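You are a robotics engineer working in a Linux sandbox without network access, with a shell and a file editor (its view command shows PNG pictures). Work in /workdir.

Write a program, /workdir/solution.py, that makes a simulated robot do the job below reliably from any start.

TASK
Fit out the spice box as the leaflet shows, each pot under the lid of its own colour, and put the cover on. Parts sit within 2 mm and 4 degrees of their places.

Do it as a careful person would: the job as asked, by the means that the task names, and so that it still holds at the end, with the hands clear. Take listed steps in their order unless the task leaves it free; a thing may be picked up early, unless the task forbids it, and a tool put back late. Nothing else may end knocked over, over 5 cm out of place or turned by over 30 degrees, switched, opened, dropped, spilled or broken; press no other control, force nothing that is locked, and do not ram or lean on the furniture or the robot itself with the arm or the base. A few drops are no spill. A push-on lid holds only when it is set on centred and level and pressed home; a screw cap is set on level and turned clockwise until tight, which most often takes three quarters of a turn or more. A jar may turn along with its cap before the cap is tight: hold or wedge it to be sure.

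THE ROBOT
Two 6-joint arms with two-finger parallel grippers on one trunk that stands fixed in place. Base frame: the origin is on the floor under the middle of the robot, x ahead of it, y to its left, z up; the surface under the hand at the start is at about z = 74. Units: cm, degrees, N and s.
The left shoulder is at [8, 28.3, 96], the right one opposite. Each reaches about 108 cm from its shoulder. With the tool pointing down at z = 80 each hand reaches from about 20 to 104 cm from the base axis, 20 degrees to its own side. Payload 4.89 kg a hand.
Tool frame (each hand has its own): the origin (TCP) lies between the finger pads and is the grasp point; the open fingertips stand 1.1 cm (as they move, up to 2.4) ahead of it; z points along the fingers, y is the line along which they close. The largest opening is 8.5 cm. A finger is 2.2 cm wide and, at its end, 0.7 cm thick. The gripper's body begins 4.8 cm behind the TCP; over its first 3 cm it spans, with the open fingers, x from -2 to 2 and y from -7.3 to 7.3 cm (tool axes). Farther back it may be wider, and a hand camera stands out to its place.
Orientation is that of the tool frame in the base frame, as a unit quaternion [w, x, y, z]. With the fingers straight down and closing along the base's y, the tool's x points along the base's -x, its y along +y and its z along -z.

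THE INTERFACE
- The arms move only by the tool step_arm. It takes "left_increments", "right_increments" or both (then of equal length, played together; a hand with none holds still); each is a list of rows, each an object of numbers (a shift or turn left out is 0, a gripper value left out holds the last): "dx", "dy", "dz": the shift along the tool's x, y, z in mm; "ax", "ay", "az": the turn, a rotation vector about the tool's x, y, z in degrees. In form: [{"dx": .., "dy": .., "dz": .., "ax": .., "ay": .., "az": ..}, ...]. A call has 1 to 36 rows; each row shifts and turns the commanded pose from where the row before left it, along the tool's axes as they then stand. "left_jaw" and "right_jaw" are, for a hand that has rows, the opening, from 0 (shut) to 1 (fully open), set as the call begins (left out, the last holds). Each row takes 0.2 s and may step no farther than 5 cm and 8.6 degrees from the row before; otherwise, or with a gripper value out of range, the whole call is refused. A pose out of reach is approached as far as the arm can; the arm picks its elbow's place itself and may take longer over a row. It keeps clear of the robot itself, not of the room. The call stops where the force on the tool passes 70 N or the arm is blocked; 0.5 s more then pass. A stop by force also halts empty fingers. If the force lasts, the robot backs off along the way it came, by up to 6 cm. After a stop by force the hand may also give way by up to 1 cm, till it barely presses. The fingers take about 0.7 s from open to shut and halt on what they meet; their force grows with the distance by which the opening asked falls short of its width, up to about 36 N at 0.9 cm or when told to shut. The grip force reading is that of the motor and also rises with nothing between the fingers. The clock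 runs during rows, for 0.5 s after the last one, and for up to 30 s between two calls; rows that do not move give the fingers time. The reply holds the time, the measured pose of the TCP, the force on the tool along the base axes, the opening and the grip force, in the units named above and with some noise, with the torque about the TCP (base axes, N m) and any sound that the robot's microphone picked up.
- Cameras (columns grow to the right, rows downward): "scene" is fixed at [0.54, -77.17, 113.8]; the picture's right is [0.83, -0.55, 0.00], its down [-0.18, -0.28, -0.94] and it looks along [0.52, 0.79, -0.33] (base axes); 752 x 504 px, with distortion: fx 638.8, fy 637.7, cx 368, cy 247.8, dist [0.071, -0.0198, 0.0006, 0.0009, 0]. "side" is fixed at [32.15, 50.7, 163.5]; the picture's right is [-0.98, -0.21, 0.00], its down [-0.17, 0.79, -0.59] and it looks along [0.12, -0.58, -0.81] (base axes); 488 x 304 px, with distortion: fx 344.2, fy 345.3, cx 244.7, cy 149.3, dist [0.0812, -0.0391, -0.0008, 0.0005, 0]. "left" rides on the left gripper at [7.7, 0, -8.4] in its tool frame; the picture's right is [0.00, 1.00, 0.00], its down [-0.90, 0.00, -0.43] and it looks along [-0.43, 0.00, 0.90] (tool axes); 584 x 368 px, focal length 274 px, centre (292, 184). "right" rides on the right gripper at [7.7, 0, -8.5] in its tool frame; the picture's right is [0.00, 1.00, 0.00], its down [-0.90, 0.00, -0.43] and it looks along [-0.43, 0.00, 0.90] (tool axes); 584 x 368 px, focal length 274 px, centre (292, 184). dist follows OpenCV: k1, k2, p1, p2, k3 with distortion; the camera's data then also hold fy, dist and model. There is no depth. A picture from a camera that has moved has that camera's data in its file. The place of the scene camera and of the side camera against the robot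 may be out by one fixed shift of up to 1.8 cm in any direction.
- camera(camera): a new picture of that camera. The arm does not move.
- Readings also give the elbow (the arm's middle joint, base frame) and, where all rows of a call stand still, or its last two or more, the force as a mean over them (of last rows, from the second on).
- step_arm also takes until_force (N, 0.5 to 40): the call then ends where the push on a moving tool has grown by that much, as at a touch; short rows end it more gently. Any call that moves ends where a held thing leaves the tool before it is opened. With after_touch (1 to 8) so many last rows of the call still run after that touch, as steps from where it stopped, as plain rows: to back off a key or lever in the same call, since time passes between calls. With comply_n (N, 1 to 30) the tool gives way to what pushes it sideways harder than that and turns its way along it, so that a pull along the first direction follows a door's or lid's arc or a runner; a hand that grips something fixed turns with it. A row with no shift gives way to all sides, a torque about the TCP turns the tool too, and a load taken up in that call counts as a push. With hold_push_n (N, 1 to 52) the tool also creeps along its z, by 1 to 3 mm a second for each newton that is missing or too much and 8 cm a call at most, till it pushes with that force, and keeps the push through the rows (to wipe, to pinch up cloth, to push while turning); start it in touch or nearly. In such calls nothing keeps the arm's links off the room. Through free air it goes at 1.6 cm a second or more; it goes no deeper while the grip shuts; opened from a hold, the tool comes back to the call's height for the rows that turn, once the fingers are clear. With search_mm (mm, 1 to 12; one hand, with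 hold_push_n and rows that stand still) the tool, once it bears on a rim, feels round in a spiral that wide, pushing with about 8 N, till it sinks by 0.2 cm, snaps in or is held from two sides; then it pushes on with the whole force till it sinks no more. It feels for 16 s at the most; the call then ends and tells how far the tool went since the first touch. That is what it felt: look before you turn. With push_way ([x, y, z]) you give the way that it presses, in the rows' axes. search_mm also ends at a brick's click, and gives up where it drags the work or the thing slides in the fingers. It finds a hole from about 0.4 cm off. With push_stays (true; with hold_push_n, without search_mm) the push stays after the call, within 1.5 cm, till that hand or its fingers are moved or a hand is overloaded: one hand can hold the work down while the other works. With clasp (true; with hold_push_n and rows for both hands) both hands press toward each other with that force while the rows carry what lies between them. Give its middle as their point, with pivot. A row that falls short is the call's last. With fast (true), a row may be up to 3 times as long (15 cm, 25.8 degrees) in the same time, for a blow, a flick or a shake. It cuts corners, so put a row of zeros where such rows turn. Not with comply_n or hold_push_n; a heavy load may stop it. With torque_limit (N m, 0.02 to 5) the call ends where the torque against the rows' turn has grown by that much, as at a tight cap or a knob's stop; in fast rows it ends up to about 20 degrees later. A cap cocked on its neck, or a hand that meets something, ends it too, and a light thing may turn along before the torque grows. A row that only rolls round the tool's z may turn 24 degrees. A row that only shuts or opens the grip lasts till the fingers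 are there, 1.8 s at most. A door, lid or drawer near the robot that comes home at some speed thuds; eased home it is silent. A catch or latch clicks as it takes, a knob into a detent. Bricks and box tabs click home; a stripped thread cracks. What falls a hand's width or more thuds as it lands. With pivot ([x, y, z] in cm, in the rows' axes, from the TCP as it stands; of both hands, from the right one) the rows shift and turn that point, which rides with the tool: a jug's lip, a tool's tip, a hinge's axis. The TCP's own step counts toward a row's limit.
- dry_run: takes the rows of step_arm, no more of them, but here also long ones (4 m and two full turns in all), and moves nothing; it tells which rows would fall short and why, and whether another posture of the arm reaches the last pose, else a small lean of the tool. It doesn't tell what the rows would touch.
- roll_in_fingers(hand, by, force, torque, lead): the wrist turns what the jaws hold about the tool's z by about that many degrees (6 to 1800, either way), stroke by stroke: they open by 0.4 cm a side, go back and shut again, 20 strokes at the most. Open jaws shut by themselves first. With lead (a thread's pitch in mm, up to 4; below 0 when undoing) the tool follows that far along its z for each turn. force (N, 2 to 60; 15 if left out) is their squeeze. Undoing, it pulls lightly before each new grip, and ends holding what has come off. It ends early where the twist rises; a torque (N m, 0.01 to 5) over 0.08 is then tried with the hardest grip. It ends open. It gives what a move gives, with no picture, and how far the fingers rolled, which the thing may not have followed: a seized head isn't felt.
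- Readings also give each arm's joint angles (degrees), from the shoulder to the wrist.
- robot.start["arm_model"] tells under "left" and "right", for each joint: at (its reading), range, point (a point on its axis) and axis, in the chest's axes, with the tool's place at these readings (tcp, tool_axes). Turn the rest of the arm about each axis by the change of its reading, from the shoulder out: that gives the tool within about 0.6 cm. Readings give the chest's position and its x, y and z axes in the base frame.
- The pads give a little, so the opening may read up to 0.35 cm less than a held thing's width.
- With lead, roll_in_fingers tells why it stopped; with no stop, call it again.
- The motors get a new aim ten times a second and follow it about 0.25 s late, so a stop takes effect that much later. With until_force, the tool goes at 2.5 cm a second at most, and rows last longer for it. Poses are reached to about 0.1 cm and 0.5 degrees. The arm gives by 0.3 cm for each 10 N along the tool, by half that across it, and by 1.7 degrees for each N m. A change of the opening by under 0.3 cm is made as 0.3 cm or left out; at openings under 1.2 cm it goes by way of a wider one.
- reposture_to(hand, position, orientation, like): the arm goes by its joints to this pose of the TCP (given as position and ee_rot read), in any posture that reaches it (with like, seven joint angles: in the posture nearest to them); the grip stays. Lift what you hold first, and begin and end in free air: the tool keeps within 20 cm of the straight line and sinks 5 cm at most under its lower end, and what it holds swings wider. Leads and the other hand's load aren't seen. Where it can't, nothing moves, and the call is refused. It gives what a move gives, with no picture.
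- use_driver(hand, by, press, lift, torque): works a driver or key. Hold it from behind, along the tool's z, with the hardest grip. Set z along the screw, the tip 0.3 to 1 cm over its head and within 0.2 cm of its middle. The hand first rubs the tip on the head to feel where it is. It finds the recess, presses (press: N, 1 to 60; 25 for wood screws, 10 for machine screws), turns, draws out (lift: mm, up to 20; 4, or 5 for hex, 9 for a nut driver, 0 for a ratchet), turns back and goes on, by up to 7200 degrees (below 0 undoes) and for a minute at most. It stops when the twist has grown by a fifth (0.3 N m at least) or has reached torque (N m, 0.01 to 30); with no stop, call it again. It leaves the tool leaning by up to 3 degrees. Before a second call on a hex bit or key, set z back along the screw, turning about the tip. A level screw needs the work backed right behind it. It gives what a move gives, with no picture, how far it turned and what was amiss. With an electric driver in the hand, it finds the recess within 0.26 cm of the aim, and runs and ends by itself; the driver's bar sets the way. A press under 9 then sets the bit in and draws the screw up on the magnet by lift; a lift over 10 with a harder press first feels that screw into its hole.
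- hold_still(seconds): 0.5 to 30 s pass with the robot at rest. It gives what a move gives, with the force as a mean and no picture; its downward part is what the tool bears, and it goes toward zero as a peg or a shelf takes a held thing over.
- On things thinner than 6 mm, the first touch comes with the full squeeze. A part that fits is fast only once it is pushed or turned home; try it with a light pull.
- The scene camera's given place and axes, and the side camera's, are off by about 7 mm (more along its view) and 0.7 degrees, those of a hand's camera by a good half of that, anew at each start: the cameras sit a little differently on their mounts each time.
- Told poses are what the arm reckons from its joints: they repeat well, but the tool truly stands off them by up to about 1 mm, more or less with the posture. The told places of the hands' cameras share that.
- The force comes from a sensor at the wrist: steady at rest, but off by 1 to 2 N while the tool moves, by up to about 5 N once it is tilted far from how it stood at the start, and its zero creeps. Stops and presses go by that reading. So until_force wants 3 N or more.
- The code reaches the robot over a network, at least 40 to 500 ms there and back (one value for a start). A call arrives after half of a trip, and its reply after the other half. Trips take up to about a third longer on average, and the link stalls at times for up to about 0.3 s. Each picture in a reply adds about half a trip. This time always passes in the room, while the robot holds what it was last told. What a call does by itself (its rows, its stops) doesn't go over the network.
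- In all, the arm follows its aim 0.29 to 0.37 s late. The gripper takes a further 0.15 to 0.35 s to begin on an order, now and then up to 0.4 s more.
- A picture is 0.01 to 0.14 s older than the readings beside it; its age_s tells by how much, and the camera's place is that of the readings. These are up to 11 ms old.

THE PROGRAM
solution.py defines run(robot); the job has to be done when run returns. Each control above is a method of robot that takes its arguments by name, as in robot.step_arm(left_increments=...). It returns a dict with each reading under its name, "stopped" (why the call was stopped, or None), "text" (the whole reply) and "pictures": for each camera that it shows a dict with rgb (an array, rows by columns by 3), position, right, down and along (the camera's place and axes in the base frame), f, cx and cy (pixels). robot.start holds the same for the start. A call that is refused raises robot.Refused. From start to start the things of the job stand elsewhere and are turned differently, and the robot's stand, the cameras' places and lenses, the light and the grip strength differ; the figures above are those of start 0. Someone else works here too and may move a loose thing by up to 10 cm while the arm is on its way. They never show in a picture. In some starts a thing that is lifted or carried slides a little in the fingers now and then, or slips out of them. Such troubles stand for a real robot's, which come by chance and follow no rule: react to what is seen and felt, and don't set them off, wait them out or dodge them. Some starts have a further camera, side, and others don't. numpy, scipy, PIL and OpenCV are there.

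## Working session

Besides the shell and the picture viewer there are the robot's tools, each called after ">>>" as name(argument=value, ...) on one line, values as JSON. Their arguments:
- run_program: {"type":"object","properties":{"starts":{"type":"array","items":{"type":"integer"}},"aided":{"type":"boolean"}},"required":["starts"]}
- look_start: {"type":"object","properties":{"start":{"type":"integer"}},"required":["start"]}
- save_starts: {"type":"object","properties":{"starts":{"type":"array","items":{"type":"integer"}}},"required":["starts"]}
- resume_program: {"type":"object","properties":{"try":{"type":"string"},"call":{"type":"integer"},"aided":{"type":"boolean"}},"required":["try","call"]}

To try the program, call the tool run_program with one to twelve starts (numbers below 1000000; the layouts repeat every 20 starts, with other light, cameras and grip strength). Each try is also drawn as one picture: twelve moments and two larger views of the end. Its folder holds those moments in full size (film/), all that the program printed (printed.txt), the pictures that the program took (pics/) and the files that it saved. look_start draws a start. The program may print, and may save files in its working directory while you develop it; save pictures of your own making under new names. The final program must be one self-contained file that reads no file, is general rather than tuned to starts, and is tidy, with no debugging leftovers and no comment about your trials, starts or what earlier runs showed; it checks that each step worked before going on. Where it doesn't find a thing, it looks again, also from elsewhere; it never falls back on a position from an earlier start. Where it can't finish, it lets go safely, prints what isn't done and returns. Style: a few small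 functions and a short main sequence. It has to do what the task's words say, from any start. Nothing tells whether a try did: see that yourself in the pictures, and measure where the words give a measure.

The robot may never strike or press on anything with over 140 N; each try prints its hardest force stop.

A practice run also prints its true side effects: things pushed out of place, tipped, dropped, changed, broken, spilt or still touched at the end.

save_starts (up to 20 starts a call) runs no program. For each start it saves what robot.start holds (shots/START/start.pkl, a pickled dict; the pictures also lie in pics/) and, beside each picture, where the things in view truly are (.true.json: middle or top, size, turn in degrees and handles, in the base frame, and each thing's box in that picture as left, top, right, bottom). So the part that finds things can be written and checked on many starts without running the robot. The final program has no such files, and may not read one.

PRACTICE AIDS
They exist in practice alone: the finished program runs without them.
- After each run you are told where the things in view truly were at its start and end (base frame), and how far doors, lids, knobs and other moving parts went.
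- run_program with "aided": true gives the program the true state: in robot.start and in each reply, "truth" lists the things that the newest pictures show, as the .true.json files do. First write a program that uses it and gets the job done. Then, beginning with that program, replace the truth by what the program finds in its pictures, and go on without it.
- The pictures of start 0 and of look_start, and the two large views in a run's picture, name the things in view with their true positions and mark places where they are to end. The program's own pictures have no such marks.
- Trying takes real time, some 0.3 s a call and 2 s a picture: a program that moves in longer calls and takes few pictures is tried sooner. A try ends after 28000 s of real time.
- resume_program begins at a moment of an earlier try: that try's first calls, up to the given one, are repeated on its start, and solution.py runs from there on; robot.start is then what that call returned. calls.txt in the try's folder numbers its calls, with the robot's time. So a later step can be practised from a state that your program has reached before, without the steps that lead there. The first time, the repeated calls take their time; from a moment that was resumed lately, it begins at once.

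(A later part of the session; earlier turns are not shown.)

```bash
cd /workdir; sed -n 1,430p dev/main.py
```

```text
"""Fits out the spice box: well plate, four pots, their lids, the cover.

Parts are found by fitting their outlines to the pictures of the hand cameras. Poses are 4 x 4 transforms in the
base frame, in cm and degrees; a part's origin is the middle of its foot.
"""
import functools
from collections import Counter
from contextlib import suppress
from dataclasses import dataclass, replace
from itertools import cycle

import cv2
import numpy as np
from numpy.linalg import inv, norm
from scipy.optimize import linear_sum_assignment
from scipy.spatial.transform import Rotation

DOWN = np.diag([-1.0, 1.0, -1.0, 1.0])  # tool orientation with the fingers straight down
LENS, GAZE = np.array([7.7, 0.0, -8.45]), np.array([-0.43, 0.0, 0.903])  # hand camera, in the tool frame
UP = np.array([0.0, 0.0, 1.0])
ANY, LIGHTER, DARKER, ONTO_BRASS, OFF_BRASS = 0, 1, -1, 2, -2  # kinds of contrast across an edge
SURE = 0.6  # support that needs no second look
BOARD_TOP = 74.9
CARRY_HEIGHT = BOARD_TOP + 8  # of a carried part's foot
TRAVEL_HEIGHT = BOARD_TOP + 12  # of an empty hand
LEAFLET = 17.7  # how near behind the board's middle the foot of the leaflet may stand
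FINGER_ROOM = 1.8  # how much wider than a part the fingers open to take it
PITCH_RANGE = -35, 65  # how far the hand can lean close to the board, camera down and camera up
WELLS = {"red": (3.1, 3.1), "green": (3.1, -3.1), "blue": (-3.1, -3.1), "white": (-3.1, 3.1)}
TINTS = {"pot": {"red": (0.45, -0.2, 0.55, 0), "green": (-0.2, -0.3, -0.4, -0.15),
                 "blue": (-0.05, 0.2, -0.2, 0.5), "white": (0.04, -0.1, 0, 0)},
         "lid": {"red": (0.42, -0.22, 0.2, -0.05), "green": (-0.14, -0.33, -0.12, -0.1),
                 "blue": (-0.06, 0.2, -0.07, 0.15), "white": (0.04, -0.1, 0, 0)}}
STEPS = [("plate", None)] + [(kind, colour) for kind in ("pot", "lid") for colour in WELLS] + [("cover", None)]


class Mishap(Exception):
    """A step did not go as it should."""


# ---------------------------------------------------------------- geometry and part models

def frame(x=0.0, y=0.0, z=0.0, ax=0.0, ay=0.0, az=0.0):
    """Rigid transform from a shift and a rotation vector."""
    T = np.eye(4)
    T[:3, :3] = cv2.Rodrigues(np.radians([ax, ay, az]))[0]
    T[:3, 3] = x, y, z
    return T


def unframe(T):
    return np.r_[T[:3, 3], Rotation.from_matrix(T[:3, :3]).as_rotvec(degrees=True)]


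def transform(T, points):
    return points @ np.swapaxes(T[..., :3, :3], -1, -2) + T[..., None, :3, 3]


def heading(T):
    return np.degrees(np.arctan2(-T[0, 1], T[1, 1]))


def apart(A, B):
    return norm(A[:2, 3] - B[:2, 3])


def raised(T, height):
    return frame(z=max(0.0, height - T[2, 3])) @ T


def edge_points(points, outward, along, contrast, shown):
    """Rows of: point, outward direction, direction of the edge, up, contrast, range of sight angles that show it.

    Sight angles count from up towards outward. The contrast tells what the picture does on the way outward.
    """
    columns = points, outward, along, np.cross(outward, along), np.tile([contrast, *shown], (len(points), 1))
    return np.hstack(columns).astype(np.float32)


def spokes(n):
    angle = np.arange(n) * 2 * np.pi / n
    return np.c_[np.cos(angle), np.sin(angle), np.zeros(n)]


def ring(radius, z, contrast=ANY, shown=(-85, 85), at=(0, 0), n=40):
    return edge_points(spokes(n) * radius + [*at, z], spokes(n), np.cross(UP, spokes(n)), contrast, shown)


def flanks(radius, heights):
    """The two sides of a cylinder: lines all round it, each shown only to a sight that grazes it."""
    return np.vstack([edge_points(spokes(24) * radius + z * UP, spokes(24), np.tile(way * UP, (24, 1)), ANY, (-7.5, 7.5))
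                      for z in heights for way in (-1, 1)])


def octagon(half, z, contrast=ANY, shown=(-85, 85)):
    """Square with cut corners."""
    corner = half + 1.2
    side = corner * 2 ** 0.5 - half
    points, outward = [], []
    for k in range(8):
        reach, length, n = (corner, (half - side) / 2 ** 0.5, 4) if k % 2 else (half, side, 12)
        R = frame(az=45 * k)[:3, :3]
        points += [R @ (reach, 0.9 * s * length, z) for s in np.linspace(-1, 1, 2 * n + 1)[1::2]]
        outward += [R[:, 0]] * n
    return edge_points(points, outward, np.cross(UP, outward), contrast, shown)


@dataclass
class Kind:
    edges: np.ndarray  # the first ones are its main rim
    bodies: tuple  # radius and height of the cylinders that it fills
    grip: float = 0  # width where it is held
    tip: float = 0  # height of the fingertips there
    seat: float = 0  # height over the base's foot when fitted
    depth: float = 0  # way from the mouth of its place down to the seat
    paint: np.ndarray = None  # coloured points; only the round parts have them
    tipped: tuple = ()  # the other ways in which they can lie: tilt, and height of the middle
    tilts: range = range(0, 41, 10)  # those that it can have on other parts

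    def __post_init__(self):
        self.radius, self.middle = self.bodies[0][0], self.bodies[0][1] / 2


SHOULDER = octagon(6.63, 2.38, DARKER, (-29, 85))
EMPTY_BASE = np.vstack([SHOULDER, octagon(5.61, 0.45, DARKER, (-85, -8.5)), octagon(6.0, 1.7, DARKER, (-85, -17))])
PLATE = np.vstack([octagon(5.94, 0.3, DARKER)] + [ring(2.24, 0.3, LIGHTER, at=well, n=32) for well in WELLS.values()])
POT = np.vstack([ring(2.22, 4.2, DARKER, (-55, 55)), ring(1.98, 4.2, LIGHTER, (-80, 80)), ring(2.17, 4.2, ANY, (90, 166)),
                 ring(2.2, 3.8, OFF_BRASS, (40, 140)), ring(2.2, 2.05, ONTO_BRASS, (14, 160)), ring(2.14, 0.04, ANY, (14, 262)),
                 flanks(2.2, (0.6, 1.5, 2.5, 3.4))])
LID = np.vstack([ring(2.2, 0.87, DARKER), ring(2.03, 0.97, ONTO_BRASS, (-70, 85)), ring(0.68, 2.08, ANY, (-85, 6), n=20),
                 ring(2.2, 0.6, ANY, (110, 200)), ring(1.92, 0, ANY, (110, 260))])
COVER = np.vstack([octagon(6.61, 3.2, ANY, (-45, 85)), octagon(4.82, 4.6), ring(4.6, 4.6, LIGHTER, n=56)])
KINDS = {
    "base": Kind(SHOULDER, ((7.5, 3.0),)),
    "plate": Kind(PLATE, ((6.8, 0.3), (0.8, 3.3)), 1.4, 1.3, 1.7, 1.3),
    "pot": Kind(POT, ((2.2, 4.2),), 4.3, 2.8, 0.45, 1.55,
                np.vstack([ring(2.2, z, ANY, (17, 163), n=120) for z in np.linspace(2.3, 3.45, 8)]),
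                ((27, 2.0), (90, 2.2), (180, 2.1)), range(0, 181, 20)),
    "lid": Kind(LID, ((2.2, 1.0), (0.7, 2.2)), 1.4, 1.25, 4.03, 0.6,
                np.vstack([ring(r, 1.0, ANY, (angle, 85), n=80) for r, angle in ((1.1, -17), (1.4, -29), (1.7, -39))]),
                ((21, 0.5), (142, 1.5))),
    "cover": Kind(COVER, ((7.5, 4.6), (1.1, 7.0)), 2.2, 5.0, 2.33, 0.6),
}


@dataclass(eq=False)
class Part:
    name: str
    pose: np.ndarray
    support: float = 0
    tint: np.ndarray = None
    crossed: bool = False  # out of reach for the hand on its own side

    @property
    def kind(self):
        return KINDS[self.name]

    @property
    def middle(self):
        return self.pose @ frame(z=self.kind.middle)

    @property
    def upright(self):
        return self.pose[2, 2] > 0.55

    def touches(self, spots, radius):
        return norm(spots[:, :2] - self.middle[:2, 3], axis=1) < self.kind.radius + radius

    def overlaps(self, other):
        return apart(self.middle, other.middle) < 0.85 * (self.kind.radius + other.kind.radius)

    def coincides(self, other):
        return self.name == other.name and norm((self.middle - other.middle)[:3, 3]) < 0.8 * self.kind.radius


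def best(parts):
    return max(parts, key=lambda part: part.support)


def tip_reach(width):
    """How far the fingertips stand ahead of the TCP at this opening."""
    return 2.4 - 5.715 + np.sqrt(5.715 ** 2 - (width / 2 - 0.62) ** 2)


def finger_corners(width, side):
    return np.array([(x, side * (width / 2 + y), tip_reach(width) + z) for x in (-1.3, 1.3)
                     for y, z in ((-0.3, 0.3), (1.0, 0.3), (-0.3, -5), (3.0, -5))])


# ---------------------------------------------------------------- seeing

class View:
    """A hand camera's picture, with its pose and a mask of what the fingers leave free."""

    def __init__(self, picture, mount, tool, width):
        self.image = cv2.GaussianBlur(picture["rgb"].astype(np.float32), (0, 0), 0.6)
        self.focal, self.centre = float(picture["f"]), np.float32([picture["cx"], picture["cy"]]) - 0.5
        self.told = frame(*picture["position"])
        self.told[:3, :3] = Rotation.from_matrix(np.c_[picture["right"], picture["down"], picture["along"]]).as_matrix()
        self.pose = self.told @ mount
        self.free = np.pad(np.ones(np.subtract(self.image.shape[:2], 4), np.uint8), 2)
        for side in (-1, 1):
            self.hide(transform(tool, finger_corners(width, side)))

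    def hide(self, points):
        cv2.fillConvexPoly(self.free, cv2.convexHull(self.project(points).astype(np.int32)), 0)

    def pixels(self, local):
        return local[..., :2] / np.maximum(local[..., 2:], 0.1) * self.focal + self.centre

    def project(self, points, pose=None):
        return self.pixels(transform(inv(self.pose if pose is None else pose), points))

    def grain(self):
        """Direction of the edge near each pixel, as a doubled angle whose length tells how clear it is."""
        gx, gy = (cv2.Sobel(self.image, -1, *order, scale=1 / 8) for order in ((1, 0), (0, 1)))
        tensor = np.dstack([(gx * gx - gy * gy).mean(2), (2 * gx * gy).mean(2), (gx * gx + gy * gy).mean(2)])
        tensor = cv2.GaussianBlur(tensor, (0, 0), 1.5)
        return tensor[..., :2] / (tensor[..., 2:] + 9)

    def clutter(self, points):
        """How many edges there are around the points."""
        return sample(cv2.blur(norm(self.grain, axis=2) * self.free, (25, 25)), self.project(points))


def sample(image, pixels):
    values = cv2.remap(image, pixels.astype(np.float32).reshape(-1, *pixels.shape[-2:]), None, cv2.INTER_LINEAR)
    return values.reshape(pixels.shape[:-1] + image.shape[2:])


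def shown(edges, eye):
    """Which edge points face an eye, or each of a stack of eyes, given in the part's frame."""
    out, up = (eye @ way.T - (edges[:, :3] * way).sum(1) for way in (edges[:, 3:6], edges[:, 9:12]))
    return (np.degrees(np.arctan2(out, up)) - edges[:, 13]) % 360 < edges[:, 14] - edges[:, 13]


def outline(view, edges, T):
    """Pixels, outward normals and visibility of edge points, for one pose or a stack of poses."""
    local = (inv(view.pose) @ T).astype(np.float32)
    pixels = view.pixels(transform(local, edges[:, :3]))
    along = view.pixels(transform(local, edges[:, :3] + 0.02 * edges[:, 6:9])) - pixels
    normal = along[..., ::-1] * np.float32([-1, 1]) / (np.hypot(along[..., :1], along[..., 1:]) + 1e-9)
    return pixels, normal, shown(edges, inv(local)[..., :3, 3]) & (sample(view.free, pixels) > 0)


def match(view, edges, T, reach):
    """For each edge point, the clearest edge of the picture within reach pixels along its normal."""
    pixels, normal, seen = outline(view, edges, T)
    steps = np.arange(-reach - 1.0, reach + 1.01, 0.25)
    profile = sample(view.image, pixels[:, None] + steps[:, None] * normal[:, None])
    change, steps, contrast = profile[:, 4:] - profile[:, :-4], steps[2:-2], edges[:, 12:13]
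    if T[2, 2] < 0.96:  # brass is only sure to be bright while it faces up
        contrast = np.where(abs(contrast) == LIGHTER, ANY, contrast)
    lighter, yellower = np.maximum(np.sign(contrast) * [change.mean(2), change @ (1, 1, -2)], 0)
    strength = np.where(contrast == ANY, np.sqrt((change ** 2).mean(2)), np.hypot(lighter, yellower * (abs(contrast) == ONTO_BRASS)))
    at = (strength * np.exp(-0.5 * (steps / reach) ** 2)).argmax(1)
    peak = strength[np.arange(len(at)), at]
    weight = np.clip(strength - 0.6 * peak[:, None], 0, None) * (abs(steps - steps[at, None]) < 1.3)
    offset = (weight * steps).sum(1) / (weight.sum(1) + 1e-9)
    return pixels + offset[:, None] * normal, normal, seen & (peak > 4) & (abs(offset) < reach), seen, offset


def refine(views, edges, T, slack, reaches=(5, 3, 2, 1.5), about=None):
    """Fit a pose to the views. Gives it with its support: the share of the visible edge points that lie on an edge.

    slack tells how far it may shift and turn along the axes of `about`; six more slacks also fit the camera's mount.
    """
    slack, cameras, about = np.array(slack, float), [view.pose for view in views], T if about is None else about
    x, rest = np.zeros(len(slack)), inv(about) @ T

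    def pose(x):
        return about @ frame(*x[:6]) @ rest

    def errors(x):
        points, mount = transform(pose(x), edges[:, :3]), frame(*x[6:])
        return np.concatenate([((view.project(points, camera @ mount) - edge) * normal).sum(1)[found]
                               for view, camera, (edge, normal, found, _, _) in zip(views, cameras, matches)])

    for reach in reaches:
        matches = [match(view, edges, pose(x), reach) for view in views]
        e, step = errors(x), np.zeros(len(x))
        J = np.array([errors(x + d) - e for d in np.eye(len(x)) * 1e-3]).T * 1e3
        for _ in range(8):
            w = 1 / (1 + ((e + J @ step) / max(0.4, reach / 5)) ** 2)
            step = -np.linalg.solve((J.T * w) @ J + np.diag(slack ** -2), (J.T * w) @ e + x / slack ** 2)
        x += step
        for view, camera in zip(views, cameras):
            view.pose = camera @ frame(*x[6:])
    _, _, found, seen, offset = map(np.concatenate, zip(*(match(view, edges, pose(x), 2.5) for view in views)))
    return pose(x), (found & (abs(offset) < 1)).sum() / max(seen.sum(), 0.3 * shown(edges, UP * 20).sum())


def likeness(views, edges, poses):
    """A quick score for each of many poses: how well the edges in the pictures run along the outline."""
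    total, count = np.zeros((2, len(poses)))
    for view in views:
        within = np.flatnonzero((abs(view.project(poses[:, :3, 3]) / view.centre - 1) < 1.2).all(1))
        for start in range(0, len(within), 1000):
            some = within[start:start + 1000]
            pixels, normal, seen = outline(view, edges, poses[some])
            (c, s), (x, y) = np.moveaxis(sample(view.grain, pixels), -1, 0), np.moveaxis(normal, -1, 0)
            total[some] += ((c * (x * x - y * y) + s * 2 * x * y) * seen).sum(1)
            count[some] += seen.sum(1)
    return total / (count + 0.5 * shown(edges, 20 * UP).sum())


def locate(views, edges, T, spread, about=None, slack=None):
    """Refine T; but where one of the likeliest poses within spread of it fits clearly better, take that."""
    about, slack = T if about is None else about, spread if slack is None else slack
    shifts = np.random.default_rng(0).normal(size=(2000, 6)) * spread
    near = about @ np.array([frame(*shift) for shift in shifts]) @ inv(about) @ T
    likeliest = near[np.argsort(-likeness(views, edges[::1 + len(edges) // 100], near))[:4]]
    plain = refine(views, edges, T, slack, about=about)
    other = max((refine(views, edges, start, spread, about=about) for start in likeliest), key=lambda fit: fit[1])
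    return other if 0.8 * other[1] > plain[1] else plain


def grid(centre, reach, step, level=0.0):
    """Spots at a level over the board, within reach (x, y) of centre."""
    xs, ys = (np.arange(c - r, c + r, step) for c, r in zip(centre, reach))
    return np.array([(x, y, BOARD_TOP - 0.2 + level) for x in xs for y in ys])


def lies(name, tilt=0, height=None):
    """Poses of a part's middle over a spot, at one tilt: leaning every way, and turned every way that shows."""
    kind = KINDS[name]
    turns = [0] if kind.tipped else range(-40, 50, 10)
    ways = np.linspace(0, 360, 1 + int(24 * np.sin(np.radians(tilt))), endpoint=False)
    return np.array([frame(z=height or kind.middle, az=way) @ frame(ay=tilt) @ frame(az=turn - way) for way in ways for turn in turns])


def measure(views, part, spread):
    """The part as it shows in the views, near its pose; one that has tipped over may also lie the other way round."""
    kind, fits = part.kind, []
    for guess in [part.pose] if part.upright else [part.pose, part.middle @ frame(z=kind.middle, ay=180)]:
        T, support = locate(views, kind.edges, guess, spread, guess @ frame(z=kind.edges[0, 2]))
        fit = Part(part.name, T, support, tint(views, kind, T))
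        if T[2, 2] < -0.6:  # an underside has few edges and is easily matched by chance
            fit.support *= 0.8
        elif part.name == "lid" and (fit.tint is None or fit.tint[1] < -0.58):  # mere lines, or the brass mouth of a pot
            fit.support = 0
        fits.append(fit)
    return best(fits)


def search(views, name, spots, lies, most):
    """The likeliest parts of one kind that have any of these lies on any of the spots."""
    kind, found = KINDS[name], []
    lean = 16 if kind.tipped else 0.3 if name == "base" else 3
    middles, poses = (spots[:, None] + lies[:, :3, 3]).reshape(-1, 3), np.tile(lies @ frame(z=-kind.middle), (len(spots), 1, 1))
    poses[:, :3, 3] += np.repeat(spots, len(lies), 0)
    scores = likeness(views, kind.edges[::1 + len(kind.edges) // 70], poses)
    for _ in range(most):
        i = scores.argmax()
        scores[norm(middles - middles[i], axis=1) < 1.6] = -1
        part = measure(views, Part(name, poses[i]), (0.4, 0.4, 0.5, lean, lean, 3))
        part.support *= abs(part.pose[:3, 2] @ poses[i, :3, 2]) > 0.78 and abs(part.middle[2, 3] - middles[i, 2]) < 1.5
        found.append(part)
    return found


def search_tipped(views, name, spots, most):
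    """The likeliest parts that lean or have tipped over, on those of the spots that are not bare."""
    spots = spots[np.argsort(-np.max([view.clutter(spots + UP) for view in views], 0))[:1500]]
    return [part for tilt, height in KINDS[name].tipped for part in search(views, name, spots, lies(name, tilt, height), most)]


def tint(views, kind, T):
    """Colour of a pot's band or a lid's top, where enough of it shows, as log r/g and log b/g taken in two ways.

    First of the darker spots, which have no glare; then of the ground against its white pattern, where the light cancels out.
    """
    if kind.paint is None:
        return None
    pairs = []
    for view in views:
        pixels, _, seen = outline(view, kind.paint, T)
        spots = np.log(sample(view.image, pixels) + 4)
        pairs.append(np.stack([spots, np.roll(spots, 3, 0)])[:, seen & np.roll(seen, 3)])
    spots, beside = np.hstack(pairs)
    if len(spots) < 60:
        return None
    dark = np.median(spots[spots.sum(1) <= np.quantile(spots.sum(1), 0.35)], 0)
    ground = 5 * ((spots - beside) * np.sign((beside - spots).sum(1, keepdims=True))).mean(0)
    return np.r_[dark[::2] - dark[1], ground[::2] - ground[1]]


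# ---------------------------------------------------------------- moving

class Arm:
    def __init__(self, robot, side):
        self.robot, self.side, self.sign, self.reply = robot, side, 1 if side == "left" else -1, robot.start
        self.aim = self.pose  # the commanded pose
        self.mount = np.eye(4)  # the camera's true pose against its told one
        self.base = None  # the box's base as this hand measures it
        self.part = self.hold = self.grip = None  # what it carries, that part's pose in the tool frame, the opening on it

    @property
    def holds(self):
        return self.part is not None and self.width > self.grip - 0.3

    @property
    def width(self):
        return self.reply[f"{self.side}_width"]

    @property
    def pose(self):
        T = frame(*self.reply[f"{self.side}_position"])
        T[:3, :3] = Rotation.from_quat(np.roll(self.reply[f"{self.side}_ee_rot"], -1)).as_matrix()
        return T

    def rows(self, goals, stride, swing=8):
        rows, at = [], self.aim
        for goal in goals:
            shift, turn = goal[:3, 3] - at[:3, 3], unframe(inv(at) @ goal)[3:]
            n = int(np.ceil(max(norm(shift) / stride, norm(turn) / swing) - 1e-6))
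            for i in range(n):
                local = (at @ frame(0, 0, 0, *turn * i / n))[:3, :3].T @ shift
                rows.append(dict(zip(("dx", "dy", "dz", "ax", "ay", "az"), map(float, np.r_[local * 10, turn] / n))))
            at = goal
        return rows

    def reaches(self, *goals):
        reply = self.robot.dry_run(**{f"{self.side}_increments": self.rows(goals, 10, 20)})
        return f"{self.side} hand would fall short" not in reply

    def near(self, goal):
        miss = unframe(inv(goal) @ self.pose)
        return norm(miss[:3]) < 0.35 and norm(miss[3:]) < 1
```

```bash
cd /workdir; sed -n 430,900p dev/main.py
```

```text
        return norm(miss[:3]) < 0.35 and norm(miss[3:]) < 1

    def move(self, *goals, stride=4.0, still=1, opening=None, **options):
        """Go through the goals along straight lines; tells whether the last one was reached."""
        rows, goal = self.rows(goals, stride) + [{}] * still, goals[-1] if goals else self.aim
        if opening is not None:
            options[f"{self.side}_jaw"] = float(np.clip(opening / 8.5, 0, 1))
        for start in range(0, len(rows), 36):
            self.reply = self.robot.step_arm(**{f"{self.side}_increments": rows[start:start + 36]}, **options)
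            if self.reply["stopped"] or "out of reach" in self.reply["text"]:
                if 'until_force' not in options: note('SHORT', self.side, fmt(goal), fmt(self.pose), self.reply['text'].splitlines()[-2:])  #D
                self.aim = self.pose
                return False
        if not self.near(goal):
            note('LAG', fmt(inv(goal) @ self.pose))  #D
            self.reply = self.robot.hold_still(seconds=1)
        self.aim = goal if self.near(goal) else self.pose
        return True

    def go(self, *goals, **options):
        if not self.move(*goals, **options):
            raise Mishap(f"the {self.side} hand was held up: {self.reply['stopped'] or 'out of reach'}")

    def over(self, goal):
        """Way to a goal that passes above all parts and does not wind the wrist the wrong way round."""
        start = raised(self.aim, TRAVEL_HEIGHT)
        end = raised(goal, start[2, 3] if self.holds else TRAVEL_HEIGHT)
        unwound = [frame(*(start + end)[:3, 3] / 2) @ DOWN] if abs(heading(start) - heading(end)) > 160 else []
        return start, *unwound, end, goal

    def park(self):
        rest = frame(45, 52 * self.sign, 105) @ DOWN
        if not self.near(rest) and not self.move(raised(self.aim, 95), rest):
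            self.reply = self.robot.reposture_to(hand=self.side, position=rest[:3, 3].tolist(), orientation=[0, 0, 1, 0],
                                                 like=self.robot.start[f"{self.side}_joint angles"])
            self.aim = self.pose

    def look(self, viewpoint=None):
        if viewpoint is not None:
            self.move(*self.over(viewpoint), opening=8.5)
        return View(self.robot.camera(camera=self.side)["pictures"][self.side], self.mount, self.pose, self.width)

    def look_at(self, T, distance, yaw, pitch=0, lean=0):
        viewpoint = frame(ay=-lean) @ pointing(yaw, pitch)
        viewpoint[:3, 3] = T[:3, 3] + 2 * UP - viewpoint[:3, :3] @ (LENS + distance * GAZE)
        return self.look(viewpoint)

    def carry(self, *poses, **options):
        self.go(*(T @ inv(self.hold) for T in poses), **options)

    def centre_on(self, T):
        """Take out the arm's own small miss, so that the carried part stands right over T."""
        for _ in range(4):
            miss = (T - self.pose @ self.hold)[:2, 3]
            if norm(miss) < 0.055:
                break
            self.go(frame(*0.6 * miss) @ self.aim, still=0)
        note('  centred', _, miss.round(2))  #D

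    def let_go(self):
        self.move(opening=self.width + 0.9, still=5)
        self.part = self.hold = None
        self.move(raised(frame(z=3) @ self.aim, TRAVEL_HEIGHT), stride=2)


def pointing(yaw, pitch):
    """Tool orientation, turned from straight down. A positive pitch raises the camera's side."""
    return frame(az=yaw) @ frame(ay=pitch) @ DOWN


def hand_points(width):
    """Points on the outside of fingers, gripper body, wrist and camera, in the tool frame."""
    tip = tip_reach(width)
    fingers = [(x, side * (width / 2 + y), tip - z) for x in (-1.1, 0, 1.1) for side in (-1, 1) for y, z in ((0.8, 0), (1.5, 3))]
    slabs = (2, 7.3, -4.8), (4, 7.3, -9), (5.5, 5.5, -14), (6, 6, -18), (6, 6, -22), (6, 6, -30)
    body = [(i * x, j * y, z) for x, y, z in slabs for i in (-1, 0, 1) for j in (-1, 0, 1)]
    return np.array(fingers + body + [(10, y, -7) for y in (-4, 0, 4)])


def gaps(points, parts):
    """Least distance of the points from each of the bodies of the parts."""
    return [np.maximum(norm(local[:, :2], axis=1) - radius, abs(local[:, 2] - height / 2) - height / 2).min()
            for part in parts for local in [transform(inv(part.pose), points)] for radius, height in part.kind.bodies]


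def upright_grasps(part):
    """Tool poses that hold a standing part by its knob or its wall, each with how awkward it is."""
    for yaw in range(-90, 91, 15):
        for pitch in range(-30, 31, 10):
            tips = frame(z=part.kind.tip + 1.1 * abs(np.sin(np.radians(pitch)))) @ pointing(yaw - heading(part.pose), pitch)
            yield 0.001 * abs(yaw) + 0.03 * abs(pitch), part.pose @ tips @ frame(z=-tip_reach(part.kind.grip))


def tipped_grasps(part):
    """Tool poses across a part that has tipped over; awkward ones are those that can't stand it up in one go."""
    x, y, z = part.pose[:3, 2]
    for way in (1, -1):
        yaw, tilt = np.degrees([np.arctan2(way * y, way * x), way * np.arccos(z)])
        for pitch in range(PITCH_RANGE[0], PITCH_RANGE[1], 10):
            left_over = abs(pitch - tilt - np.clip(pitch - tilt, *PITCH_RANGE))
            for level in (0.6, 1, 1.4):
                spot = transform(part.pose, level * part.kind.middle * UP)[0]
                tool = frame(*spot) @ pointing(yaw, pitch) @ frame(z=0.8 - tip_reach(2 * part.kind.radius))
                yield 0.03 * left_over + 0.01 * abs(pitch) + 0.003 * abs(yaw) + 0.4 * abs(level - 1), tool


# ---------------------------------------------------------------- the job

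class Job:
    def __init__(self, robot):
        self.right, self.left = self.arms = Arm(robot, "right"), Arm(robot, "left")
        self.arm = self.right  # the one at work; the other is parked
        self.board = None  # middle of the felt board
        self.base, self.loose, self.fitted = None, [], {}
        self.swings, self.swing, self.views = cycle((0, 20, -20)), 0, {}  # the viewpoints swing round from survey to survey
        self.last = None  # the part last handled, where it left the fingers
        self.tried = []  # tool poses of the grasps so far

    def use(self, arm):
        (self.left if arm is self.right else self.right).park()
        self.arm = arm
        return arm

    def arm_for(self, T, crossed=False):
        return self.left if (T[1, 3] > self.board[1]) != crossed else self.right

    def calibrate(self, arm):
        """Find the empty base, and from several views of it how the camera sits on the hand."""
        for x, y in ((55, 8), (45, -5), (65, 15), (55, 8)):
            arm.mount = np.eye(4)
            overview = self.use(arm).look(frame(x, y * arm.sign, 113, ay=10) @ DOWN)
            rough = best(search([overview], "base", grid((63, 0), (28, 24), 0.6), lies("base"), 6))
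            note('overview', fmt(rough.pose), rough.support)  #D
            if rough.support < 0.6:
                continue
            views = [arm.look_at(rough.pose, 28, 0, 10)]
            base = best(search(views, "base", grid(rough.pose[:2, 3], (5, 5), 0.6), lies("base"), 4)).pose
            views[0].pose = frame(z=BOARD_TOP - base[2, 3]) @ views[0].pose
            base = frame(*base[:2, 3], BOARD_TOP, az=heading(base))
            for distance, yaw, pitch in ((19, 0, 10), (20, 0, -15), (22, 40, -5), (22, 80, -5), (22, -80, -5)):
                arm.mount = inv(views[0].told) @ views[0].pose
                views.append(arm.look_at(base, distance, yaw * arm.sign, pitch))
                base, support = refine(views, EMPTY_BASE, base, (1, 1, 0.3, 0.3, 0.3, 5) + (0.5,) * 6, (8, 6, 4, 3, 2, 1.5))
            note('calibrated', fmt(base), support, fmt(inv(views[0].told) @ views[0].pose))  #D
            if support > 0.72:
                arm.mount, arm.base, self.base = inv(views[0].told) @ views[0].pose, base, Part("base", base)
                self.board = base[:2, 3] - (2, 0)
                return
        raise Mishap("the box's base was not found")

    def survey(self):
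        """Look over the board, each time from other places, and list the loose parts."""
        self.swing = next(self.swings)
        stands = (-11, 10, 0), (6, 10, 0), (6, 32, 0), (-11, 32, 0), (-6, 22, 65), (-6, 22, -65)
        self.views = {arm: [self.use(arm).look(frame(*self.board + (x, y * arm.sign), 96.5) @ pointing(yaw + self.swing, 0))
                            for x, y, yaw in stands] for arm in self.arms}
        base = best(self.find(search, "base", grid(self.base.pose[:2, 3], (13, 13), 0.6), lies("base"), 3))
        if base.support > 0.55 and apart(base.pose, self.base.pose) > 0.4:
            self.base = base
        self.list_parts()
        for part in self.loose: note(' found', part.name, fmt(part.pose), part.support, part.tint, '' if part.upright else 'TIPPED')  #D

    def find(self, method, name, spots, *more):
        """Search the spots on each half of the board in the views of the hand on that side."""
        halves = [(views, spots[(spots[:, 1] - self.board[1]) * arm.sign > -4]) for arm, views in self.views.items()]
        return [part for views, half in halves if len(half) for part in method(views, name, half, *more)]

    def list_parts(self):
        """First the parts that plainly stand there, then those that lean or lie, then one that fell on others."""
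        self.loose = []
        found = [part for name, step, most in (("plate", 0.6, 3), ("cover", 0.6, 3), ("pot", 0.4, 9), ("lid", 0.4, 14)) if self.to_do(name)
                 for part in self.find(search, name, grid(self.board + (3, 0), (25, 52), step), lies(name), most)]
        self.admit([part for part in found if part.support > SURE], Part.overlaps)
        spots = grid(self.board - (1, 0), (19, 52), 0.5)
        for part in (self.base, *self.loose):
            spots = spots[~part.touches(spots, 1)]
        self.admit(found + [part for name in ("pot", "lid") if self.missing(name) for part in self.find(search_tipped, name, spots, 3)],
                   Part.overlaps)
        if self.last and self.missing(self.last.name):
            self.admit(self.hunt(self.last), Part.coincides)

    def hunt(self, lost):
        """The likeliest finds on or against other parts, at any tilt, around where a part was lost."""
        step = 0.5 if lost.kind.tipped else 0.75
        spots = np.vstack([grid(lost.middle[:2, 3], (11, 11), step, level) for level in np.arange(0, 6.5, 1.3 * step)])
        spots = spots[np.any([part.touches(spots, lost.kind.radius) for part in self.known], 0)]
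        for part in self.known:
            spots = spots[(norm(spots - part.pose[:3, 3], axis=1) > 2) | (part.name != lost.name)]
        views = self.views[self.arm_for(lost.pose)]
        return [replace(part, tint=lost.tint) for tilt in lost.kind.tilts if len(spots)
                for part in search(views, lost.name, spots, lies(lost.name, tilt), 5)]

    def admit(self, found, clash):
        """Add the best finds that are clear of known parts, as many as are missing; doubtful ones after a close look."""
        def has_room(part):
            stands = part.pose[2, 2] > 0.8 and part.pose[2, 3] < BOARD_TOP + 0.35
            drawn_on_leaflet = not stands and part.middle[0, 3] > self.board[0] + LEAFLET - 0.7
            return not drawn_on_leaflet and not any(clash(part, other) for other in self.known)

        for part in sorted(found, key=lambda part: -part.support):
            if part.support > 0.35 and self.missing(part.name) and has_room(part):
                if part.support > SURE or self.inspect(part) and has_room(part):
                    self.loose.append(part)

    @property
    def known(self):
        return self.base, *self.loose, *self.fitted.values()

    @property
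    def steps_left(self):
        return [step for step in STEPS if step not in self.fitted]

    def missing(self, name):
        return len(self.to_do(name)) - sum(part.name == name for part in self.loose)

    def to_do(self, name):
        return [colour for other, colour in self.steps_left if other == name]

    def choose(self, name, colour):
        """The loose part of this kind and colour. Colours are told by comparing, so any part that shows none comes first."""
        if self.missing(name):
            raise Mishap(f"a {name} is not to be seen")
        parts, colours = [part for part in self.loose if part.name == name], self.to_do(name)
        for part in parts:
            if part.tint is None or not part.upright:
                return part
        misfit = {c: norm([part.tint - tint for part in parts], axis=1) for c, tint in TINTS[name].items()}
        i = linear_sum_assignment([misfit[c] ** 2 for c in colours])[1][colours.index(colour)]
        if misfit[colour][i] > 1.8 * min(row[i] for row in misfit.values()):
            raise Mishap(f"no {name} looks {colour}")
        return parts[i]

    def close_views(self, T):
        """Two views of a spot; one behind the board is seen from over the board, clear of the leaflet."""
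        behind = max(0, T[0, 3] - self.board[0] - 16)
        return [self.arm.look_at(T, 19 + behind, yaw + self.swing, lean=3.3 * behind) for yaw in (-60, 60)]

    def inspect(self, part):
        """Measure a part from two sides, close by, with the hand that is to take it. Tells whether it is there."""
        in_box = part.overlaps(self.base)
        if part.crossed or not in_box:
            self.use(self.arm_for(part.pose, part.crossed))
        views = self.close_views(part.pose if part.upright else frame(z=-2) @ part.middle)
        seen = measure(views, part, (0.3, 0.3, 0.3, 6, 6, 3))
        if part.kind.tipped and seen.support < 0.65 and not in_box:
            spots = grid(part.middle[:2, 3], (2, 2), 0.25)
            seen = best([seen, *search(views, part.name, spots, lies(part.name), 1), *search_tipped(views, part.name, spots, 1)])
        note(' inspect', fmt(seen.pose), seen.support, 'moved', fmt(inv(part.pose) @ seen.pose), part.name, seen.tint)  #D
        part.pose = seen.pose
        if not in_box:
            part.tint = seen.tint
        return seen.support > (0.42 if in_box else 0.52)

    def sits(self, part, colour, within=0.17):
        """Whether the part lies in its place, and down on its seat all round."""
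        seat = self.base.pose @ frame(*WELLS.get(colour, (0, 0)), part.kind.seat)
        rim = part.kind.edges[:40 if colour else 64, :3]
        moved = transform(inv(seat) @ part.pose, rim)
        rise = moved[:, 2] - rim[:, 2]
        if apart(seat, part.pose) < 3: note(' sits', moved[:, :2].mean(0), rise.min(), rise.max())  #D
        return norm(moved[:, :2].mean(0)) < within and -0.35 < rise.max() < 0.6 * part.kind.depth

    def others(self, part):
        return [other for other in self.known if other is not part]

    def best_way(self, arm, part, width, choices, approach):
        """Of (cost, tool pose) choices, the way to the reachable one that keeps best clear of all else, if any."""
        leaflet_foot = max(self.board[0] + LEAFLET, part.middle[0, 3] + 2)

        def total(choice):
            points = transform(choice[1], hand_points(width + FINGER_ROOM))
            leaflet = (leaflet_foot - points[:, 0]) * 0.89 + (points[:, 2] - 74) * 0.45
            room = np.array([points[:, 2].min() - 74, leaflet.min(), *gaps(points, self.others(part))])
            repeats = sum(norm(choice[1] - tool) < 0.8 for tool in self.tried)
            return choice[0] + (np.clip(1.2 - room, 0, None) ** 2).sum() + 0.3 * repeats

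        for _, tool in sorted(choices, key=total)[:100]:
            way = *arm.over(approach(tool)), tool
            if arm.reaches(*way):
                note(' way', total((_, tool)), _, fmt(tool @ DOWN))  #D
                return way
            note(' unreachable', total((_, tool)), fmt(tool @ DOWN))  #D
        return None

    def pick(self, arm, part):
        """Take the part up. Tells whether this hand could reach it."""
        width, grasps = (part.kind.grip, upright_grasps) if part.upright else (2 * part.kind.radius - 0.2, tipped_grasps)
        way = self.best_way(arm, part, width, grasps(part), lambda tool: tool @ frame(z=-5))
        if way is None:
            return False
        self.tried.append(way[-1])
        arm.go(*way[:-1], opening=width + FINGER_ROOM)
        T, support = refine([arm.look()], part.kind.edges, part.pose, (0.2, 0.2, 0.03, 0.5, 0.5, 2))
        note(' pre', fmt(inv(part.pose) @ T), support)  #D
        if support < (0.3 if part.upright else 0.15) or apart(T, part.pose) > 0.4:
            raise Mishap(f"the {part.name} has been moved")
        part.pose = T
        arm.go(way[-1], stride=0.5, until_force=8)
        arm.move(opening=width - 0.5, still=6)
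        note(' grip', arm.width, arm.reply[arm.side + '_gripper_force'], arm.reply[arm.side + '_wrist_force'])  #D
        if abs(arm.width - width) > 0.35:
            raise Mishap(f"the fingers missed the {part.name}")
        self.last, arm.part, arm.hold, arm.grip = part, part, inv(arm.pose) @ part.pose, arm.width
        arm.carry(raised(frame(z=3) @ part.pose, CARRY_HEIGHT + part.kind.radius * norm(part.pose[2, :2])), stride=1.5)
        return True

    def check_hold(self, arm):
        """Measure how the carried part sits in the fingers. Gives the view, with that part masked."""
        view, kind = arm.look(), arm.part.kind
        pads = arm.pose @ frame(z=tip_reach(kind.grip) - 0.6)
        T, support = locate([view], kind.edges, arm.pose @ arm.hold, (0.04, 0.06, 0.3, 1, 8, 4), pads, (0.02, 0.1, 0.1, 0.5, 2, 3))
        note(' hold', fmt(inv(pads) @ T @ inv(arm.pose @ arm.hold) @ pads), support, arm.width)  #D
        if support < 0.3 or not arm.holds:
            raise Mishap(f"the {arm.part.name} has slipped")
        arm.hold = inv(arm.pose) @ T
        view.hide(transform(T, np.vstack([kind.edges[:, :3] * (1.03, 1.03, level) for level in (0, 1)])))
        return view

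    def place_of(self, arm, colour):
        """Pose of the carried part in its seat, turned so that the fingers have room there."""
        x, y = WELLS.get(colour, (0, 0))
        turn = -heading(inv(arm.hold))
        turn = turn + 45 * np.sign(x * y) * (arm.part.name == "pot") if colour else 90 * round(turn / 90)
        return arm.base @ frame(x, y, arm.part.kind.seat, az=turn)

    def insert(self, arm, colour):
        """Lower the carried part gently into its place; where it catches, measure anew and try a little aside."""
        kind = arm.part.kind
        if apart(arm.base, self.base.pose) > 0.5:
            arm.base = self.base.pose
        for aside in ((0, 0), (0, 0), (0.15, 0), (-0.15, 0), (0, 0.15), (0, -0.15), (0.3, 0), (-0.3, 0)):
            stand = raised(self.place_of(arm, colour), CARRY_HEIGHT) @ inv(arm.hold)
            stand[:2, 3] = arm.base[:2, 3] + frame(az=heading(stand))[:2, 0] * 2.8  # the camera sees the base's near edge
            arm.go(raised(arm.aim, stand[2, 3]), stand, stride=3)
            base, support = locate([self.check_hold(arm)], SHOULDER, arm.base, (0.3, 0.3, 0.01, 0.01, 0.01, 2))
            note(' base', fmt(inv(arm.base) @ base), support)  #D
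            if support < 0.55:
                raise Mishap("the base is not where it was")
            arm.base = self.base.pose = base
            seat = frame(*aside) @ self.place_of(arm, colour)
            arm.carry(raised(seat, CARRY_HEIGHT), frame(z=kind.depth + 1.5) @ seat, stride=2)
            if arm.move(frame(z=-1.2) @ arm.aim, stride=0.25, until_force=5):
                arm.centre_on(seat)
                arm.move(frame(z=-kind.depth - 0.9) @ arm.aim, stride=0.1, until_force=5)
            note('  down', aside, fmt(inv(seat) @ arm.pose @ arm.hold), (arm.reply['stopped'] or '')[:70])  #D
            if -0.4 < (arm.pose @ arm.hold - seat)[2, 3] < 0.45 * kind.depth and arm.holds:
                arm.part.pose = seat
                return arm.let_go()
        raise Mishap(f"the {arm.part.name} does not go in")

    def set_down(self, arm):
        """Put the carried part on a free spot of the board, as upright as the hand can turn it."""
        part, (x, _, z) = arm.part, arm.hold[:3, 2]
        pitch, choices = np.clip(np.degrees(np.arctan2(x, -z)), *PITCH_RANGE), []
        for spot in grid(self.board + (0, 12 * arm.sign), np.subtract((13, 22), part.kind.radius), 2, 0.2):
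            crowding = max(0, part.kind.radius + 4 - min(gaps(spot[None] + UP, self.others(part)))) ** 2
            for yaw in (-90, 90) if abs(pitch) > 25 else (0,):
                tool = pointing(yaw, pitch)
                points = transform(tool @ arm.hold, part.kind.edges[:, :3] * (1, 1, 1 if part.kind.tipped else 0))
                tool[:3, 3] = spot - (*points[:, :2].mean(0), points[:, 2].min())
                choices.append((crowding + 0.02 * apart(tool, arm.pose), tool))
        way = self.best_way(arm, part, arm.width, choices, lambda tool: frame(z=2) @ tool)
        if way:
            arm.move(*way[:-1], stride=2)
        if arm.holds:
            arm.move(frame(z=BOARD_TOP - 1 - (arm.pose @ arm.hold)[2, 3]) @ arm.aim, stride=0.2, until_force=4)

    def free_hands(self):
        for arm in self.arms:
            if arm.holds:
                self.set_down(arm)
            if arm.part:
                arm.part.pose = arm.pose @ arm.hold
            if arm.width < 8:
                arm.let_go()
            arm.park()

    def check_lids(self):
        """Before the cover hides them, see that all lids still sit on their pots."""
        views = self.close_views(self.base.pose @ frame(z=3))
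        for colour in WELLS:
            lid = measure(views, self.fitted["lid", colour], (0.3, 0.3, 0.3, 6, 6, 3))
            note(' lid check', colour, lid.support, lid.tint)  #D
            if lid.support < 0.42 or not self.sits(lid, colour, 0.25):
                self.last = self.fitted.pop(("lid", colour))
        if self.to_do("lid"):
            raise Mishap("a lid has left its place")

    def advance(self, name, colour):
        """Have one go at a step. It counts as done once its part is seen to sit in its place."""
        note('STEP', name, colour)  #D
        part = self.choose(name, colour)
        in_box = part.overlaps(self.base)
        if name == "cover" and not in_box:
            self.check_lids()
        if not self.inspect(part):
            raise Mishap(f"the {name} is not where it was")
        if self.sits(part, colour):
            self.loose.remove(part)
            self.fitted[name, colour] = part
        elif self.choose(name, colour) is part:
            if not self.pick(self.arm, part):
                part.crossed = not part.crossed
            elif not part.upright or name == "cover" and in_box:
                raise Mishap(f"the {name} has to be set down first")
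            else:
                self.insert(self.arm, colour)

    def assemble(self):
        """Work through the steps. After a mishap, free the hands and look over the board again."""
        goes = Counter()
        while self.steps_left:
            step = self.steps_left[0]
            goes[step] += 1
            if goes[step] > 14:
                raise Mishap(f"the {step[0]} could not be fitted")
            try:
                self.advance(*step)
            except Mishap as mishap:
                print(f"{mishap}; looking again")
                note('MISHAP', mishap)  #D
                self.free_hands()
                self.survey()


def run(robot):
    job = Job(robot)
    try:
        for arm in job.arms:
            job.calibrate(arm)
        job.survey()
        job.assemble()
        print("The spice box is fitted out and covered.")
    except (Mishap, robot.Refused) as reason:
        left = [f"{colour or ''} {name}".strip() for name, colour in job.steps_left]
        print(f"Stopped: {reason}. Not done: {', '.join(left)}.")
    with suppress(robot.Refused):
        job.free_hands()
```

```bash
cd /workdir; cat dev/acc.py; cat dev/dbg.py; ls runs | tail -30
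```

```text
import glob,re,sys,numpy as np
rows={}
for f in sorted(glob.glob('runs/%s/notes.txt'%sys.argv[1])):
    step=None;last=None
    for l in open(f):
        m=re.search(r'STEP (\w+) (\w+)',l)
        if m:
            if m.groups()!=step: last=None
            step=m.groups(); continue
        if 'centred' in l: cen=l.split('centred')[1].strip()
        if '  down' in l: last=np.array(re.search(r'\[(.*?)\]',l).group(1).split(),float)
        if ' sits' in l and last is not None:
            xy=np.array(re.search(r'\[(.*?)\]',l).group(1).split(),float)
            rows.setdefault(step[0],[]).append((np.hypot(*last[:2]),np.hypot(*xy),f[5:16],step[1],cen)); last=None
for k,v in rows.items():
    a=np.array([r[:2] for r in v])
    print(k,len(v),'down',np.percentile(a[:,0],[50,90,100]).round(2),'sits',np.percentile(a[:,1],[50,90,100]).round(2),'corr',np.corrcoef(a.T)[0,1].round(2))
    for r in sorted(v,key=lambda r:-r[1])[:6]: print('    ',np.round(r[:2],2),*r[2:])


import pickle as _pk, traceback as _tb, sys as _sys
LOG, NOTES, NOW = [], [], [0]
def fmt(T): return '[' + ' '.join(f'{x:.2f}' for x in unframe(T)) + ']'
def note(*a):
    NOTES.append(f'{NOW[0]:6.1f} p{len(LOG)-1:03d} ' + ' '.join(f'{x:.2f}' if isinstance(x, (float, np.floating)) else str(np.round(x, 2)) if isinstance(x, np.ndarray) else str(x) for x in a))
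_vinit = View.__init__
def _vi(self, picture, mount, tool, width):
    _vinit(self, picture, mount, tool, width)
    LOG.append(dict(picture={k: picture[k] for k in ('rgb', 'f', 'cx', 'cy', 'position', 'right', 'down', 'along')}, mount=mount, tool=tool, width=width, t=NOW[0], tag='/'.join(_sys._getframe(i).f_code.co_name for i in (3, 4, 5))))
View.__init__ = _vi
_look = Arm.look
def _lk(self, *a, **k):
    v = _look(self, *a, **k); LOG[-1].update(side=self.side, hold=self.hold, base=self.base, part=self.part and self.part.name); return v
Arm.look = _lk
_move = Arm.move
def _mv(self, *a, **k):
    r = _move(self, *a, **k); NOW[0] = self.reply['time_s']
    extra = [f'{k}: {v}' for k, v in self.reply.items() if ('sound' in k or 'hear' in k or 'micro' in k) and v]
    if extra: note('SOUND', extra)
    if self.reply['stopped'] and 'as much as was asked' not in self.reply['stopped']: note('STOPPED', self.reply['stopped'], self.width, fmt(self.pose))
    return r
Arm.move = _mv
_run = run
def run(robot):
    try: _run(robot)
    except BaseException: note(_tb.format_exc()); raise
    finally:
        _pk.dump(LOG, open('log.pkl', 'wb')); open('notes.txt', 'w').write('\n'.join(NOTES) + '\n')
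025_start74
025_start75
025_start76
025_start77
025_start78
025_start79
025_start80
025_start81
025_start82
026_start36
026_start55
026_start62
026_start68
027_start36
027_start55
027_start62
027_start68
028_start28
028_start62
028_start68
029_start82
029_start83
029_start84
029_start85
029_start86
029_start87
029_start88
029_start89
029_start90
029_start91
```

```bash
cd /workdir; ls runs/029_start89 runs/029_start90; cat runs/029_start89/printed.txt; grep -n -E "STEP|down|sits|centred|base \[|calibrated" runs/029_start90/notes.txt | head -120
```

```text
runs/029_start89:
calls.txt
film
film.png
log.pkl
notes.txt
pics
printed.txt
solution.py

runs/029_start90:
calls.txt
film
film.png
log.pkl
notes.txt
pics
printed.txt
solution.py
the right hand was held up: stopped in row 7 (right hand): the held thing left the tool; the commanded pose is now the measured one; looking again
The spice box is fitted out and covered.
2:  26.5 p006 calibrated [48.54 0.11 75.06 -0.09 -0.14 0.01] 0.96 [0.68 -0.02 0.32 0.46 0.47 -0.37]
4:  57.4 p013 calibrated [48.51 0.11 74.83 -0.17 0.00 0.17] 0.96 [-0.07 -0.39 -1.08 0.41 -0.28 0.13]
15: 109.3 p025 STEP plate None
21: 165.2 p029  base [-0.01 0.00 0.00 -0.00 0.00 -0.21] 1.00
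22: 172.9 p029   centred 2 [ 0.01 -0.03]
23: 177.5 p029   down (0, 0) [0.04 -0.02 0.19 -0.10 0.08 -0.01] stopped in row 18 (left hand): the force on the tool changed by as muc
24: 182.1 p029 STEP plate None
26: 190.3 p031  sits [ 0.04 -0.  ] -0.00 0.08
27: 190.3 p031 STEP pot red
33: 217.5 p035  base [0.01 -0.02 -0.00 0.00 0.00 0.12] 1.00
34: 222.7 p035   centred 0 [0.01 0.  ]
35: 228.2 p035   down (0, 0) [-0.02 0.02 0.05 -0.12 -0.37 -0.27] stopped in row 23 (left hand): the force on the tool changed by as muc
36: 232.8 p035 STEP pot red
38: 242.4 p037  sits [-0.04  0.  ] -0.03 0.02
39: 242.4 p037 STEP pot green
45: 269.9 p041  base [-0.02 0.03 -0.00 0.00 0.00 0.06] 1.00
46: 276.4 p041   centred 1 [-0.02 -0.01]
47: 279.9 p041   down (0, 0) [0.02 0.01 1.14 -0.31 -0.15 0.29] stopped in row 12 (left hand): the force on the tool changed by as muc
49: 282.0 p042  base [0.02 -0.00 -0.00 0.00 0.00 -0.00] 0.98
50: 287.1 p042   centred 0 [ 0.02 -0.01]
51: 292.5 p042   down (0, 0) [0.02 -0.04 -0.00 0.04 0.39 -0.17] stopped in row 22 (left hand): the force on the tool changed by as muc
52: 297.1 p042 STEP pot green
54: 304.4 p044  sits [-0.09  0.03] -0.14 0.01
55: 304.4 p044 STEP pot blue
61: 331.6 p048  base [-0.01 -0.04 -0.00 0.00 0.00 -0.05] 1.00
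62: 337.4 p048   centred 0 [ 0.01 -0.02]
63: 340.4 p048   down (0, 0) [-0.04 0.00 1.16 -0.08 0.13 0.08] stopped in row 10 (left hand): the force on the tool changed by as muc
65: 342.9 p049  base [0.02 -0.01 0.00 0.00 0.00 0.08] 1.00
66: 350.0 p049   centred 1 [-0.03 -0.01]
67: 355.4 p049   down (0, 0) [-0.01 -0.04 0.04 -0.15 0.09 0.01] stopped in row 22 (left hand): the force on the tool changed by as muc
68: 360.0 p049 STEP pot blue
70: 369.6 p051  sits [0.01 0.07] -0.16 0.19
71: 369.6 p051 STEP pot white
77: 401.0 p055  base [-0.03 -0.02 -0.00 0.00 0.00 0.13] 1.00
78: 409.4 p055   centred 2 [ 0.   -0.04]
79: 414.4 p055   down (0, 0) [-0.05 0.03 0.07 0.06 0.01 -0.21] stopped in row 21 (right hand): the force on the tool changed by as mu
80: 419.1 p055 STEP pot white
82: 426.3 p057  sits [-0.04  0.07] -0.06 0.11
83: 426.3 p057 STEP lid red
89: 457.4 p061  base [-0.03 0.02 -0.00 0.00 0.00 -0.03] 1.00
90: 465.0 p061   centred 2 [0.02 0.  ]
91: 469.1 p061   down (0, 0) [0.01 -0.01 -0.08 0.03 -0.05 -0.02] stopped in row 16 (left hand): the force on the tool changed by as muc
92: 473.6 p061 STEP lid red
94: 481.4 p063  sits [-0.02 -0.06] -0.01 0.06
95: 481.4 p063 STEP lid green
101: 512.0 p067  base [0.02 0.02 -0.00 0.00 -0.00 -0.06] 1.00
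102: 519.6 p067   centred 2 [ 0.03 -0.04]
103: 523.7 p067   down (0, 0) [0.04 0.05 -0.08 -0.16 -0.21 -0.20] stopped in row 16 (right hand): the force on the tool changed by as mu
104: 528.1 p067 STEP lid green
106: 535.9 p069  sits [0.02 0.14] -0.15 -0.09
107: 535.9 p069 STEP lid blue
113: 562.9 p073  base [0.00 -0.02 -0.00 0.00 -0.00 0.05] 1.00
114: 569.6 p073   centred 1 [-0.04  0.02]
115: 573.2 p073   down (0, 0) [0.04 0.04 -0.11 0.29 0.16 -0.13] stopped in row 13 (right hand): the force on the tool changed by as mu
116: 577.6 p073 STEP lid blue
118: 585.4 p075  sits [0.05 0.11] -0.08 -0.01
119: 585.4 p075 STEP lid white
125: 616.5 p079  base [0.01 0.02 0.00 0.00 0.00 -0.13] 1.00
126: 623.2 p079   centred 1 [-0.03 -0.01]
127: 627.0 p079   down (0, 0) [0.06 -0.02 -0.14 -0.08 -0.10 -0.01] stopped in row 14 (left hand): the force on the tool changed by as muc
128: 631.4 p079 STEP lid white
130: 639.2 p081  sits [-0.01  0.08] -0.06 0.07
131: 639.2 p081 STEP cover None
133: 649.2 p083  sits [-0.04 -0.05] -0.03 -0.00
135: 649.2 p083  sits [0.02 0.14] -0.16 -0.03
137: 649.2 p083  sits [0.04 0.12] -0.04 0.13
139: 649.2 p083  sits [-0.03  0.04] -0.04 0.20
145: 680.1 p087  base [-0.01 0.01 -0.00 0.00 -0.00 -0.00] 1.00
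146: 687.9 p087   centred 2 [-0.    0.01]
147: 691.0 p087   down (0, 0) [0.01 -0.05 -0.04 -0.03 -0.05 0.41] stopped in row 11 (right hand): the force on the tool changed by as mu
148: 695.2 p087 STEP cover None
150: 702.2 p089  sits [-0.02  0.  ] -0.07 -0.03
```

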